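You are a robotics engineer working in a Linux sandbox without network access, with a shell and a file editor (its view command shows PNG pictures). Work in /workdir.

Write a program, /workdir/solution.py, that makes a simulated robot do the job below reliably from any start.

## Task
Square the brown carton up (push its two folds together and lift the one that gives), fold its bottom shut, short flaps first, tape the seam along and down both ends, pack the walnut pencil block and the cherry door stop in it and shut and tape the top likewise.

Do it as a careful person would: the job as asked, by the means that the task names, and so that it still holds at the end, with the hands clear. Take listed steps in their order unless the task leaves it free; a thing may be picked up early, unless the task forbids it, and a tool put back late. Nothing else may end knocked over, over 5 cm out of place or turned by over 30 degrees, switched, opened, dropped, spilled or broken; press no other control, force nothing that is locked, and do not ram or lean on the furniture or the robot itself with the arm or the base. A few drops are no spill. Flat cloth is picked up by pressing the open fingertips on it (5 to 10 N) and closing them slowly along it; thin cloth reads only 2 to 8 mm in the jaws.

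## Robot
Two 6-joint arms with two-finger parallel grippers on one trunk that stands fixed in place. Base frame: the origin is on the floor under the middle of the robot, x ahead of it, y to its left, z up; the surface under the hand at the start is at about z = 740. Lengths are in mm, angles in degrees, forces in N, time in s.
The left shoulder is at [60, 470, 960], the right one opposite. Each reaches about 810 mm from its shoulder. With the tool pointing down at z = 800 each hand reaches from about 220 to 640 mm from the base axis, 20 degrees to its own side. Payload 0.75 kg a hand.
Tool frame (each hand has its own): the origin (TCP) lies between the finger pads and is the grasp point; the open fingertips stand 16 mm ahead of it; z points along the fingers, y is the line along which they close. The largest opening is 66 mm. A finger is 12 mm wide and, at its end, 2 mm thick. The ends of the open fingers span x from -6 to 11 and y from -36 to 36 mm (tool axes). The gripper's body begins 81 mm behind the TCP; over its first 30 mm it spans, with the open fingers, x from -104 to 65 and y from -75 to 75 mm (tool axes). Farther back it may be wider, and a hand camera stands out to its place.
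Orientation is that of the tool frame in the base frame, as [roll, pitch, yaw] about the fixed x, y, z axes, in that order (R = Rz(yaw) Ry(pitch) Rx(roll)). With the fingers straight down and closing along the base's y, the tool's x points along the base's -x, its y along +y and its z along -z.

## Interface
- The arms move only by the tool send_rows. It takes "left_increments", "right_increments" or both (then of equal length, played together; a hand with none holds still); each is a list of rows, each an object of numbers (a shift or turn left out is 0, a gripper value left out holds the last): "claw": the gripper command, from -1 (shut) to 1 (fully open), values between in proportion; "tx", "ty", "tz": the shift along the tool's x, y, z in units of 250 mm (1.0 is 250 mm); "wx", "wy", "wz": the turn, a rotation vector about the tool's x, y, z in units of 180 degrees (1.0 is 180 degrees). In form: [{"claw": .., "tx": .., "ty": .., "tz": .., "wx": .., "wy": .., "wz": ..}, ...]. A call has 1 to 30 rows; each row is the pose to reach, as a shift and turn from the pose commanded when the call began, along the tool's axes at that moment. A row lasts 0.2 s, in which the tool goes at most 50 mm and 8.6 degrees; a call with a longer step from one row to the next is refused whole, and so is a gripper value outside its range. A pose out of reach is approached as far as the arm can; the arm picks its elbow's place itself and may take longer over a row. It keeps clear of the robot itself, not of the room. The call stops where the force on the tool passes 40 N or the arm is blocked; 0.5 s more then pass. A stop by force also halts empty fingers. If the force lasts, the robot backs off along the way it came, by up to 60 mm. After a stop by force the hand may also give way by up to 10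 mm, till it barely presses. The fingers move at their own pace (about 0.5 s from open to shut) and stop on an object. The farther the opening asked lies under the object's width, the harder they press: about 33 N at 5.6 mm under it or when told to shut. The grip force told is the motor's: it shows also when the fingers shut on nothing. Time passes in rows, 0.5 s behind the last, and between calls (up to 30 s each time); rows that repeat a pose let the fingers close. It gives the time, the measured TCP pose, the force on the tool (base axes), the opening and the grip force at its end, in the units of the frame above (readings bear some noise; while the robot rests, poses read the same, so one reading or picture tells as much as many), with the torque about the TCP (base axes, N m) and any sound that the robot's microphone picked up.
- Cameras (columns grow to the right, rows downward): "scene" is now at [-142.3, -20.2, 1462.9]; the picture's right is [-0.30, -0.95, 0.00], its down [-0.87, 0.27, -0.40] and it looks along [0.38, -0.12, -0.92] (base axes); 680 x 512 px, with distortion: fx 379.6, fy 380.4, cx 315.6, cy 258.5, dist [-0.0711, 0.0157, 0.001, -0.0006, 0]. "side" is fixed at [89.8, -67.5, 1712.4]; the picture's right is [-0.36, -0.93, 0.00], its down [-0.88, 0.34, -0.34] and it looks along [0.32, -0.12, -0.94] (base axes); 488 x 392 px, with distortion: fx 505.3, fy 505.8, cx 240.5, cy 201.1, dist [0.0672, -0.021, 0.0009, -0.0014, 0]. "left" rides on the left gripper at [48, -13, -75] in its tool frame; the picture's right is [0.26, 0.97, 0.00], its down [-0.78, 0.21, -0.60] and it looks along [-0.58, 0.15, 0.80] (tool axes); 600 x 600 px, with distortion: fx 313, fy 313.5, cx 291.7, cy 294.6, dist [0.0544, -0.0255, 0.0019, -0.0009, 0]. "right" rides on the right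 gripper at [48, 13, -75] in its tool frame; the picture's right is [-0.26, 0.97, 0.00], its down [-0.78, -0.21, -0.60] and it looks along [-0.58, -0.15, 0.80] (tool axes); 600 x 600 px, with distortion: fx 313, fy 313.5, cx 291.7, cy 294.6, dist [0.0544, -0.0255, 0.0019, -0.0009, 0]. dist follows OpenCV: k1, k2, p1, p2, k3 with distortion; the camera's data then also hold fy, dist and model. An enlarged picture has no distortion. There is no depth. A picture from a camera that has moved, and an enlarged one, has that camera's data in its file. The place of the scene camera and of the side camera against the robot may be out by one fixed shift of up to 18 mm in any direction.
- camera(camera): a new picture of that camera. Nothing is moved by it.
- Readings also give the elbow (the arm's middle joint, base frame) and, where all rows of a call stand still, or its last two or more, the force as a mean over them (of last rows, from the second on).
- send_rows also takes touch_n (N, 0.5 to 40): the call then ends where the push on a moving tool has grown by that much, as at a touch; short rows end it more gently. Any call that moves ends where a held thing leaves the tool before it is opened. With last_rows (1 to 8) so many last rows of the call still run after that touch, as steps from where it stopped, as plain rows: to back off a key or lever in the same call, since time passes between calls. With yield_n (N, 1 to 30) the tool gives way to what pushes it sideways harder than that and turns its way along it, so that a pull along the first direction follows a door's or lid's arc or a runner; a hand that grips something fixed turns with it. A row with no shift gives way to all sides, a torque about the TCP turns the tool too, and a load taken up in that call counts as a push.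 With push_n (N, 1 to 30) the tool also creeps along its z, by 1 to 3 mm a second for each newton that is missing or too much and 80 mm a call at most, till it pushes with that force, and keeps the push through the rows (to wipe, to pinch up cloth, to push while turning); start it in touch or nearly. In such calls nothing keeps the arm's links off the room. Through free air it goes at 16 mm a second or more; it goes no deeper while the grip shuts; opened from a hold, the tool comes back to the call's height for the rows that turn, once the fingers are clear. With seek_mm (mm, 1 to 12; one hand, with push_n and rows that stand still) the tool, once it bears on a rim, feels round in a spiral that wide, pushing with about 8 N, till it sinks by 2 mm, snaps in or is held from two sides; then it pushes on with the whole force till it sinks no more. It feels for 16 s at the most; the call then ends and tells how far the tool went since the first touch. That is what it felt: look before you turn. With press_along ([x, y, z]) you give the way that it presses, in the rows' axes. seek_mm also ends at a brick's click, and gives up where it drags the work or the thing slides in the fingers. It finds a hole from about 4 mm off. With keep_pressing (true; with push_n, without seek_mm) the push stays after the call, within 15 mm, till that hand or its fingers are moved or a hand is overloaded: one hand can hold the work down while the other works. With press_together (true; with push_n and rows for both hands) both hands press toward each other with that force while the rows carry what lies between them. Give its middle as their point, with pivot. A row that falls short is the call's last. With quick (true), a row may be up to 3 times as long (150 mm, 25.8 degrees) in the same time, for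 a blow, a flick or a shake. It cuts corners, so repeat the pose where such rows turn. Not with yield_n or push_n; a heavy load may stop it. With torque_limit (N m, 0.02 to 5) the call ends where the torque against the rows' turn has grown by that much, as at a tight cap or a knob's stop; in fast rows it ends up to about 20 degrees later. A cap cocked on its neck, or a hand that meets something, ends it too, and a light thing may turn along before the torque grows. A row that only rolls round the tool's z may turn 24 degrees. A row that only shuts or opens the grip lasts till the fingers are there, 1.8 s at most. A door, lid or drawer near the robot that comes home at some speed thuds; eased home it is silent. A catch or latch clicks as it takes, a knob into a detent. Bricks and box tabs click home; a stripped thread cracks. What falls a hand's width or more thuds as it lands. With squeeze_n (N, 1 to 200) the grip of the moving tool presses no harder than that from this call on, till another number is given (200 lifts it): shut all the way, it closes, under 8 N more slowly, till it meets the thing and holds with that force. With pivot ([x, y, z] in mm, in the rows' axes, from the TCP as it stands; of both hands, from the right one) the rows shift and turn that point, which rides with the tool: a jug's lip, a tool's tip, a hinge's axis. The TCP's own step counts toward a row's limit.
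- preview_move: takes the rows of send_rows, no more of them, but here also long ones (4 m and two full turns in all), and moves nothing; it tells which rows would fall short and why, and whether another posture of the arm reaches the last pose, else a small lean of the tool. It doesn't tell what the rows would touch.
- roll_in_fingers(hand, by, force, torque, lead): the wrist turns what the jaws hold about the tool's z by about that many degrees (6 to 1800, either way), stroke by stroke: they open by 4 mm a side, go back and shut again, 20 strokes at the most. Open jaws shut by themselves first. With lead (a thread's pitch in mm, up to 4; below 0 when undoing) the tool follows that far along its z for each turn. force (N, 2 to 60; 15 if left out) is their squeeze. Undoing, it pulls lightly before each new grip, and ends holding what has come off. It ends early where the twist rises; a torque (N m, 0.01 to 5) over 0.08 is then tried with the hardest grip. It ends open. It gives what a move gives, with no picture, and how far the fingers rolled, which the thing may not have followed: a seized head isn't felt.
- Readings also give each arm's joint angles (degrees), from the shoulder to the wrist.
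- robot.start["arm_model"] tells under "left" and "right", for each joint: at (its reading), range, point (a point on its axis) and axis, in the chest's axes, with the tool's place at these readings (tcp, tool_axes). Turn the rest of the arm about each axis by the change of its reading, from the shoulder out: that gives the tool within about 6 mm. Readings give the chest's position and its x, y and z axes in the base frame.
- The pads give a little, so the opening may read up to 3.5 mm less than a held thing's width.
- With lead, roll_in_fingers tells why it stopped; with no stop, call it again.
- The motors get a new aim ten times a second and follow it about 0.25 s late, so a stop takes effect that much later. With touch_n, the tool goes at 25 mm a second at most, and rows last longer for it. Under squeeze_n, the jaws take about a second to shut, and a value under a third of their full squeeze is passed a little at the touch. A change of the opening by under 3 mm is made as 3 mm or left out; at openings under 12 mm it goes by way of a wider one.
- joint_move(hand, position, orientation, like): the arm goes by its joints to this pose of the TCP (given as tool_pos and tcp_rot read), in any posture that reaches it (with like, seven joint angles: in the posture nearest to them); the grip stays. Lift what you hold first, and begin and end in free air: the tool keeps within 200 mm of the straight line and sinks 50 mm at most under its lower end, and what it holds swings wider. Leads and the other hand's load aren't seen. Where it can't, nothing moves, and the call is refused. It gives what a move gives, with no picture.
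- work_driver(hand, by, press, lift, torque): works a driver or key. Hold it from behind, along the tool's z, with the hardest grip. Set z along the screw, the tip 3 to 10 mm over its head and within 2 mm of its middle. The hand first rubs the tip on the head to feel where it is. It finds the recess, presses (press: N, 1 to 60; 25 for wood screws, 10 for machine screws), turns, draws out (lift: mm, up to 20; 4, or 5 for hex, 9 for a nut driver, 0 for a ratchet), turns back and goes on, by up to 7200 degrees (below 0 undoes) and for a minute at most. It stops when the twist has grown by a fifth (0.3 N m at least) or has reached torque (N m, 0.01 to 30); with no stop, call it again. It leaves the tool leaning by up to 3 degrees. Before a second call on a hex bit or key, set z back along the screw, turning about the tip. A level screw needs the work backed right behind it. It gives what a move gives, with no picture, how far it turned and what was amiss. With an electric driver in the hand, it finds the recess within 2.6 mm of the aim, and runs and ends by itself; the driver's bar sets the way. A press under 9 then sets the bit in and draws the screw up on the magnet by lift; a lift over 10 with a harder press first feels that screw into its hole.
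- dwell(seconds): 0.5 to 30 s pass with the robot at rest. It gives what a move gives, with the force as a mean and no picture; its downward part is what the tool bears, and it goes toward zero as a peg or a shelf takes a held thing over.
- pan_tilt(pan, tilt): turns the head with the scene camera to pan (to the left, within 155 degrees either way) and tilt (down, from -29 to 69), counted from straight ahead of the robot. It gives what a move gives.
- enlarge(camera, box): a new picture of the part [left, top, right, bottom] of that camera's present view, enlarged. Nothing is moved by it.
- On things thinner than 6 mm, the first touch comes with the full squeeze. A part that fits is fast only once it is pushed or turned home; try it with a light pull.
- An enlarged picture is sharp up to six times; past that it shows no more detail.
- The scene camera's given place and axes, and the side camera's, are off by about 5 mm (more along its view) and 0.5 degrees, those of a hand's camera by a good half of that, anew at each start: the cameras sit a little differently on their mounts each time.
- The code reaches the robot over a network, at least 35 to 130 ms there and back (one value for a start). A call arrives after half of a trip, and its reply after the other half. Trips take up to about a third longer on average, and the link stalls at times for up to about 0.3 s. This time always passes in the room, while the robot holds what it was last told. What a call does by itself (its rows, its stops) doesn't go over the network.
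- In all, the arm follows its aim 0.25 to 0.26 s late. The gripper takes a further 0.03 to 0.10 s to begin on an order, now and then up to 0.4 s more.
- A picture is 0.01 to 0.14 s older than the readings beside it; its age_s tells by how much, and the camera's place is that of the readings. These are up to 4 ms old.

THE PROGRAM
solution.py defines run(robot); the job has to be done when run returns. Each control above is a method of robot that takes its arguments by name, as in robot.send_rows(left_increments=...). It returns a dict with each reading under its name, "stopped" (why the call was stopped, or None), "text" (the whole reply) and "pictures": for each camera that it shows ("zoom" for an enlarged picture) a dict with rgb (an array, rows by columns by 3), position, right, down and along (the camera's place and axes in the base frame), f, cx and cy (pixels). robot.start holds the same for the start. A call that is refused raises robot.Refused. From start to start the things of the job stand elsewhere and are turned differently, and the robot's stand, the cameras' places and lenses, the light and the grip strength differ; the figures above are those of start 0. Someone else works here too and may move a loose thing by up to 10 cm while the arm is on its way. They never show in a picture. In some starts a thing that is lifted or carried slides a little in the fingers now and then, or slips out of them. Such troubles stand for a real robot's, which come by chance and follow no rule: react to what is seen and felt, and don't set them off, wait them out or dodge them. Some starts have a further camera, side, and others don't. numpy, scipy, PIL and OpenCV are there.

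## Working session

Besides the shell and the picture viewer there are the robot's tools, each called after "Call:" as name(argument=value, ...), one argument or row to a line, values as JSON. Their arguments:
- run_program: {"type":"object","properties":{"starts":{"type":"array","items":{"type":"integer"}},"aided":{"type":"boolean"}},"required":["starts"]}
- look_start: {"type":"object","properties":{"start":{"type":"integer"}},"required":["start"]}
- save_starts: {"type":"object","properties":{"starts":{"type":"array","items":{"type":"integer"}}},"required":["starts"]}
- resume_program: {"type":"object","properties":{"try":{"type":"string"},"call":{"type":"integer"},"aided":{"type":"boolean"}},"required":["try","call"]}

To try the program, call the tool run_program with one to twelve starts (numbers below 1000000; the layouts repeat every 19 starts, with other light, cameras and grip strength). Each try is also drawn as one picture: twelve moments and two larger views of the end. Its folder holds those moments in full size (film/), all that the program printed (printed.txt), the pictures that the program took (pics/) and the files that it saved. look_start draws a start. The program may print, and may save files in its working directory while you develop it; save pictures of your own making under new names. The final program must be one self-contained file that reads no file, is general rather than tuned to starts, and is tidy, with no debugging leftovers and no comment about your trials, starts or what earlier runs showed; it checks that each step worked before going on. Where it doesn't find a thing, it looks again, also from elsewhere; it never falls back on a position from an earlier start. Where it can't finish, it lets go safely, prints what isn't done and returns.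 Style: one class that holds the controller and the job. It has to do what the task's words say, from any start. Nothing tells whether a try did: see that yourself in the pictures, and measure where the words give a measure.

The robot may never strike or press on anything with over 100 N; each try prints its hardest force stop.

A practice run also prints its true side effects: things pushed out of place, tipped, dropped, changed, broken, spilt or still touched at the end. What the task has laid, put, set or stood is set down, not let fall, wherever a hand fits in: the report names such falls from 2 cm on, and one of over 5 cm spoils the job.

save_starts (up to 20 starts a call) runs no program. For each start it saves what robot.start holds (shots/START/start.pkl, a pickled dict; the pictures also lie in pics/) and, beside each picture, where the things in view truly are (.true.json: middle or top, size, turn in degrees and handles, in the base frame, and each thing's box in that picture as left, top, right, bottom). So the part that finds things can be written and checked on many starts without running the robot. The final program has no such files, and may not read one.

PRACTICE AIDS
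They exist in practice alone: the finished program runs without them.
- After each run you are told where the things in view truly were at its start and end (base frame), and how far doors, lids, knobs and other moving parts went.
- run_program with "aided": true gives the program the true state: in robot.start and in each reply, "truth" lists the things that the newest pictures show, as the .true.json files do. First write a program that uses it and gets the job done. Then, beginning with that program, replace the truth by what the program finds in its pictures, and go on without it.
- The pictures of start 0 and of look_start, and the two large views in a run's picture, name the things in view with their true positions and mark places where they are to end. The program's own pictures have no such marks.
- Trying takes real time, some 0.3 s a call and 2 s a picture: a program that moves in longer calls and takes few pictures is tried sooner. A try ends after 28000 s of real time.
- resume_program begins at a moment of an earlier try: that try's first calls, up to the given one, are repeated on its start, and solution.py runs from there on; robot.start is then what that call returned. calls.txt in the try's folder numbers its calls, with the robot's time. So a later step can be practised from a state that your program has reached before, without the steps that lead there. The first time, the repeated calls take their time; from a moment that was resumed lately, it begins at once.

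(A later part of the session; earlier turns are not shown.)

View /tmp/m_a.png

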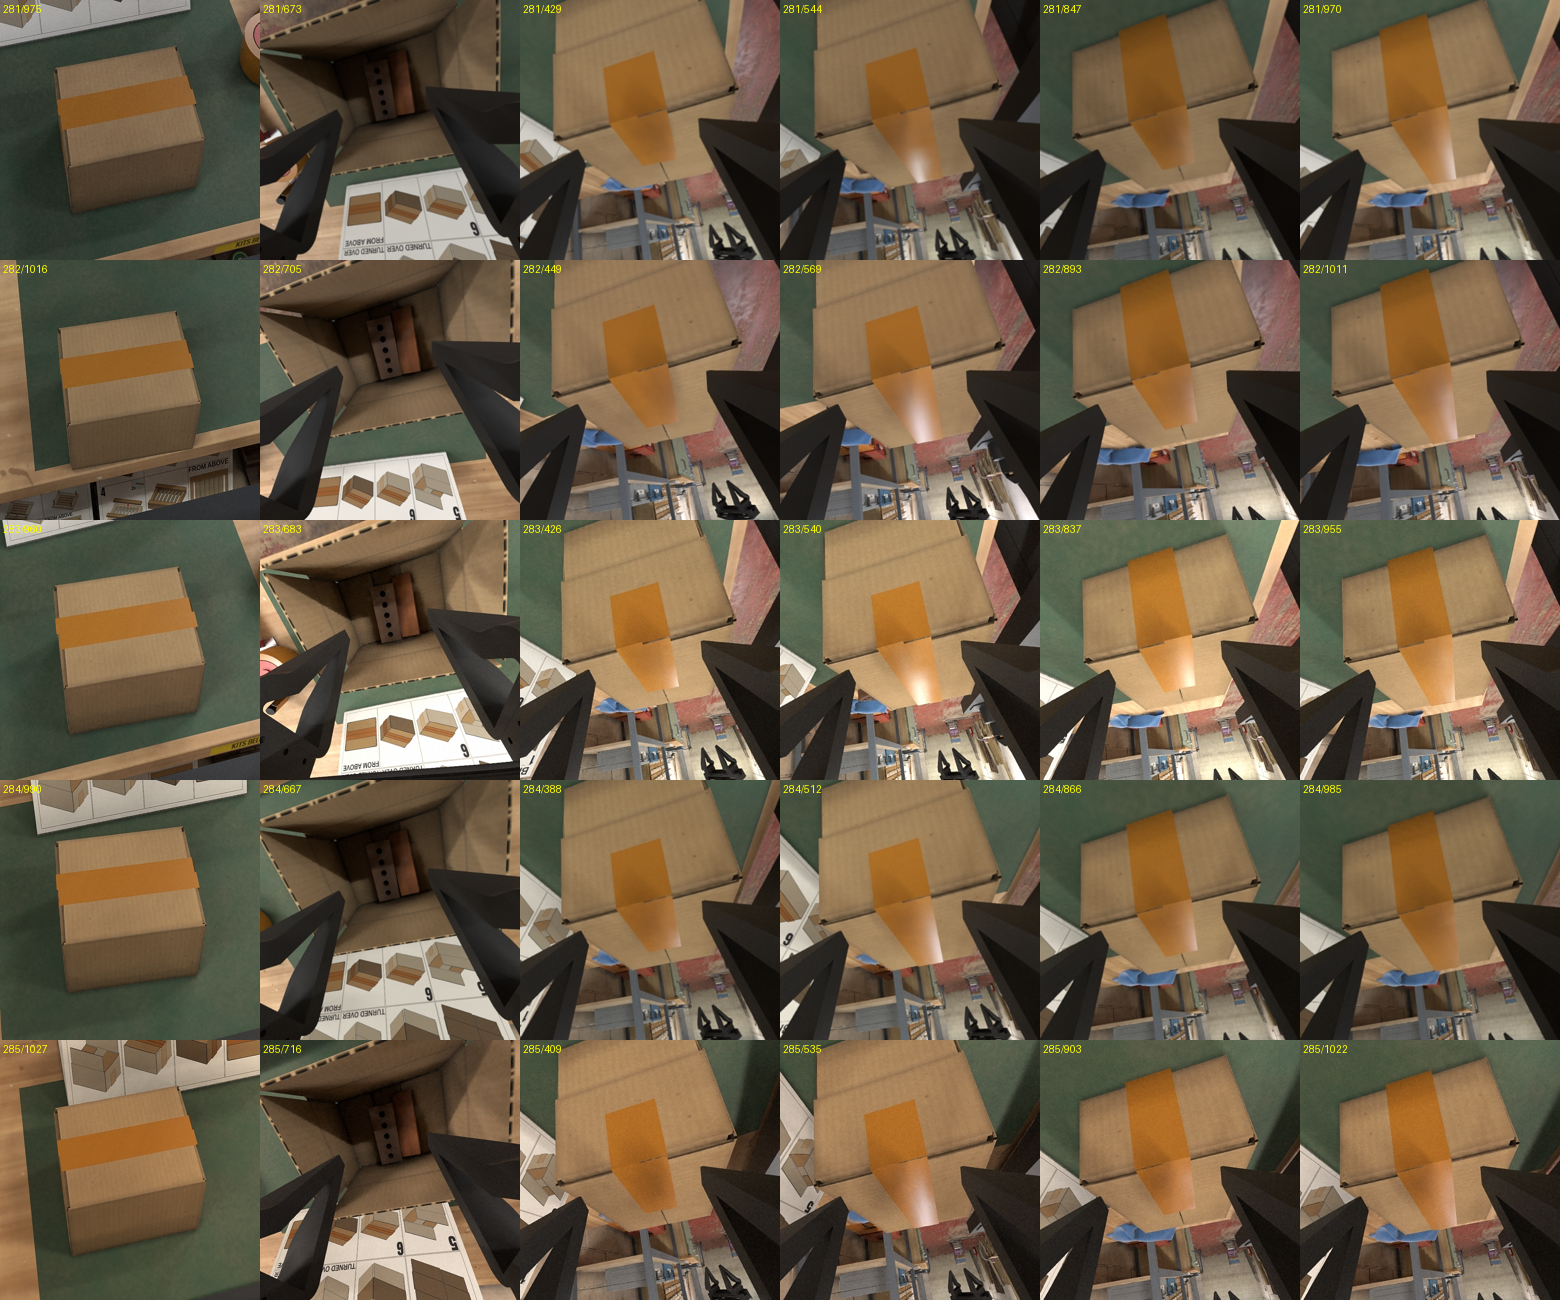

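View /tmp/m_b.png

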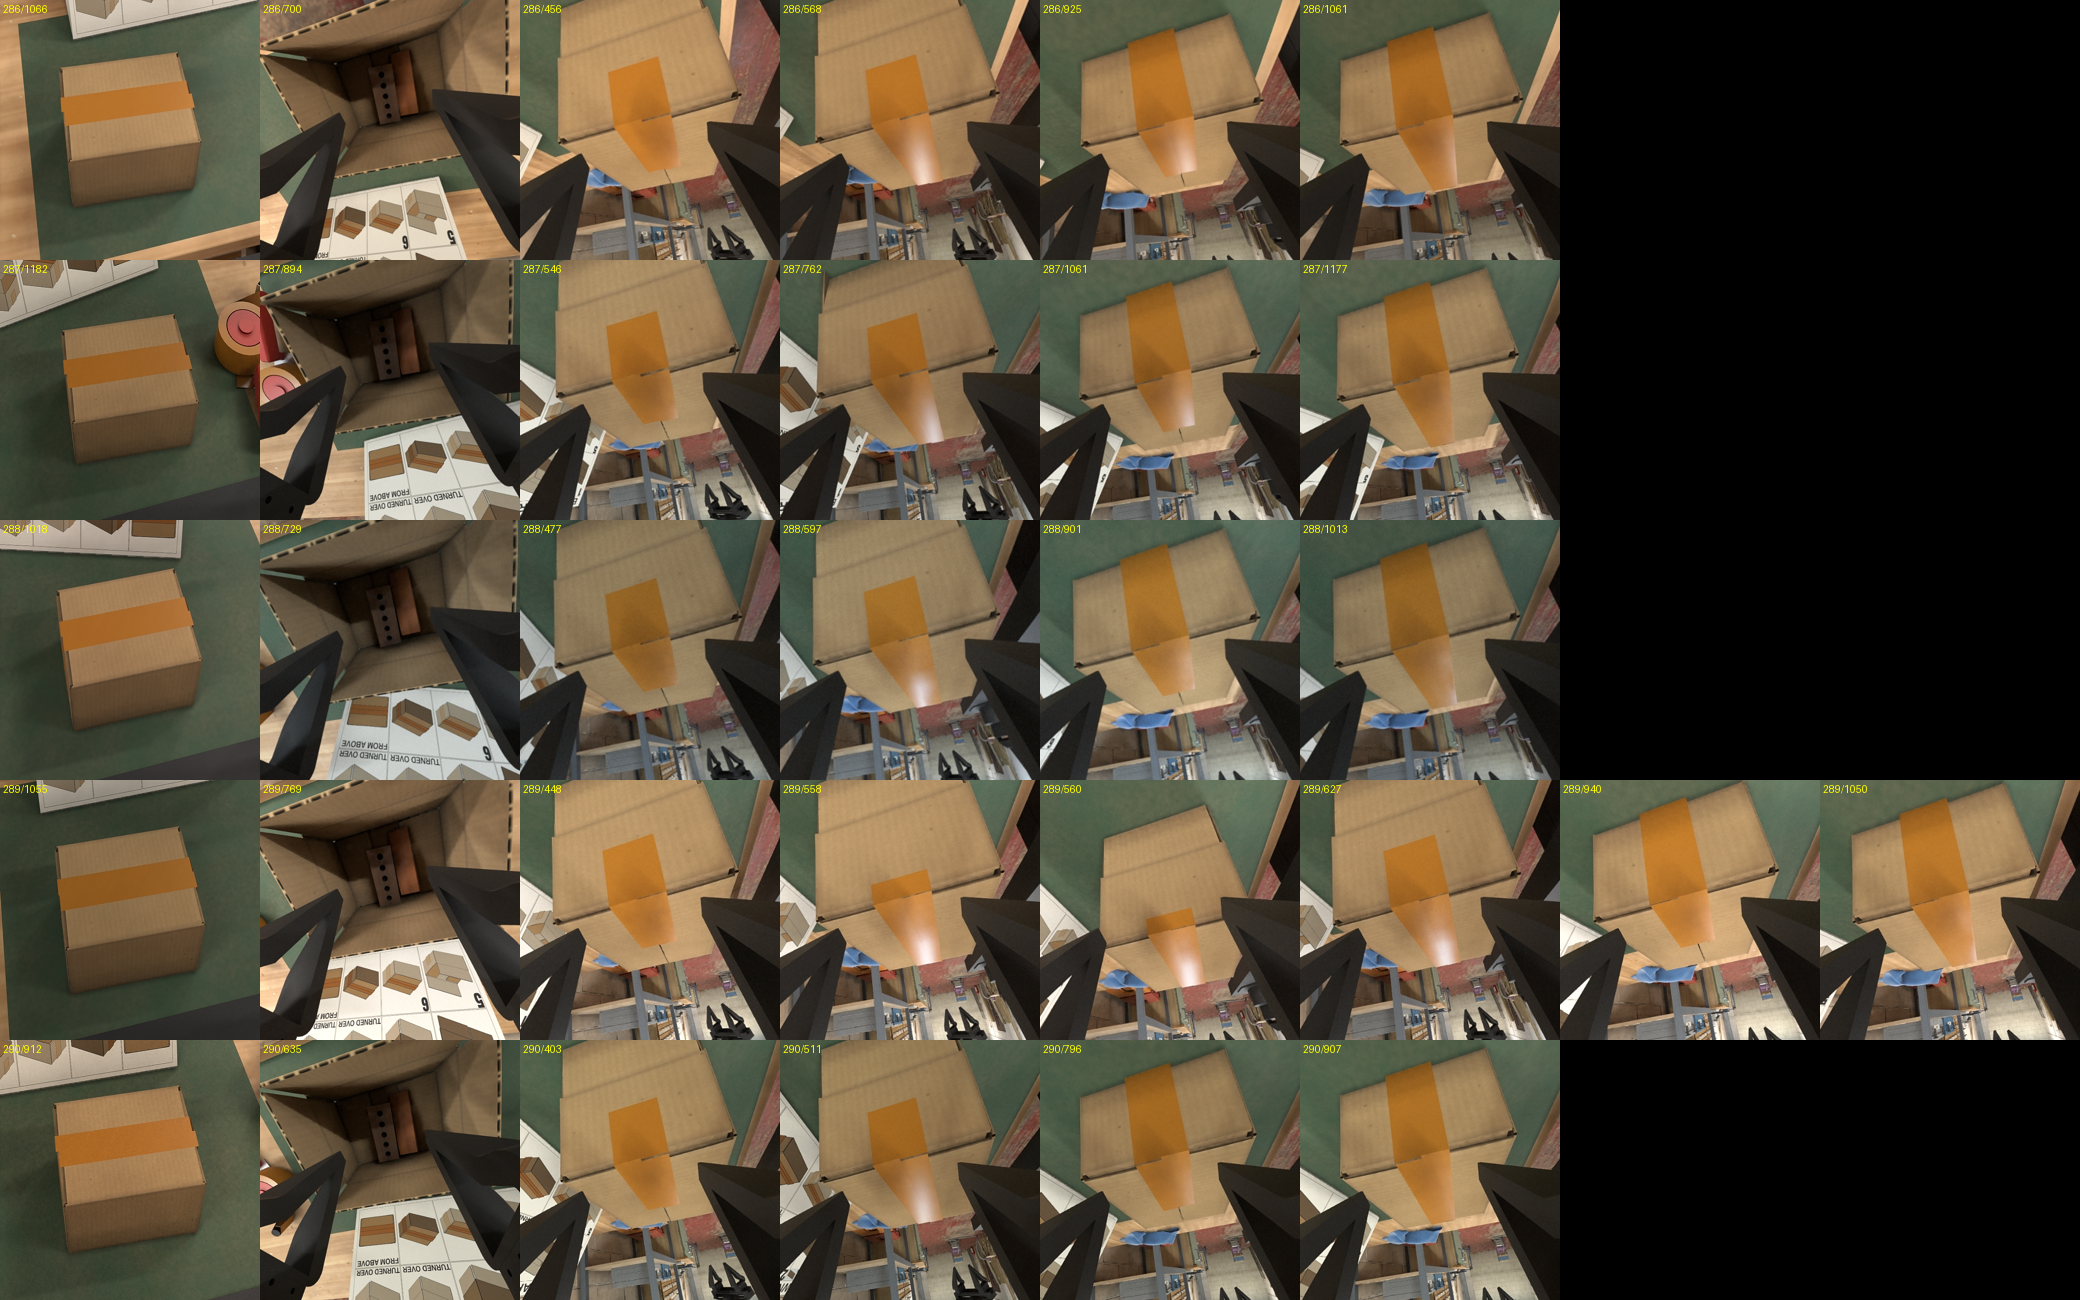

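```bash
cd /workdir && for s in 281 282 283 284 285 286 287 288 289 290; do echo "== $s"; cat runs/123_start$s/printed.txt | cut -c1-220 | head -20; done; python3 -m py_compile solution.py && echo compiles; grep -n "open(\|truth\|imwrite\|\.save(" solution.py; grep -c "^class " solution.py; wc -l solution.py
```

```text
== 281
The carton is packed and taped.
== 282
The carton is packed and taped.
== 283
Trying to shut the bottom and tape half of it: the tape gun has slipped out of the hand
Trying to pack the pencil block and the door stop: the door stop is no longer where it was
The carton is packed and taped.
== 284
Trying to pack the pencil block and the door stop: the door stop is no longer where it was
Trying to shut the top and tape half of it: the tape gun has slipped out of the hand
The carton is packed and taped.
== 285
Trying to pack the pencil block and the door stop: the door stop has slipped out of the hand
Trying to pack the pencil block and the door stop: the pencil block is no longer where it was
The carton is packed and taped.
== 286
Trying to shut the top and tape half of it: the tape gun has slipped out of the hand
The carton is packed and taped.
== 287
Trying to square the carton up: no fold of the carton gives
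Trying to tape the other half of the bottom: the tape gun has slipped out of the hand
Trying to pack the pencil block and the door stop: the pencil block has slipped out of the hand
The carton is packed and taped.
== 288
Trying to bring the carton within reach: the door stop is no longer where it was
Trying to square the carton up: a move was stopped: stopped in row 2 (right hand): the force on the tool passed its limit at 44 N (the readings are from after the stop); the commanded pose is now the measured one
The carton is packed and taped.
== 289
Trying to pack the pencil block and the door stop: the door stop is no longer where it was
The carton is packed and taped.
== 290
The carton is packed and taped.
compiles
1305:    def pop_open(self):
1
2220 solution.py
```

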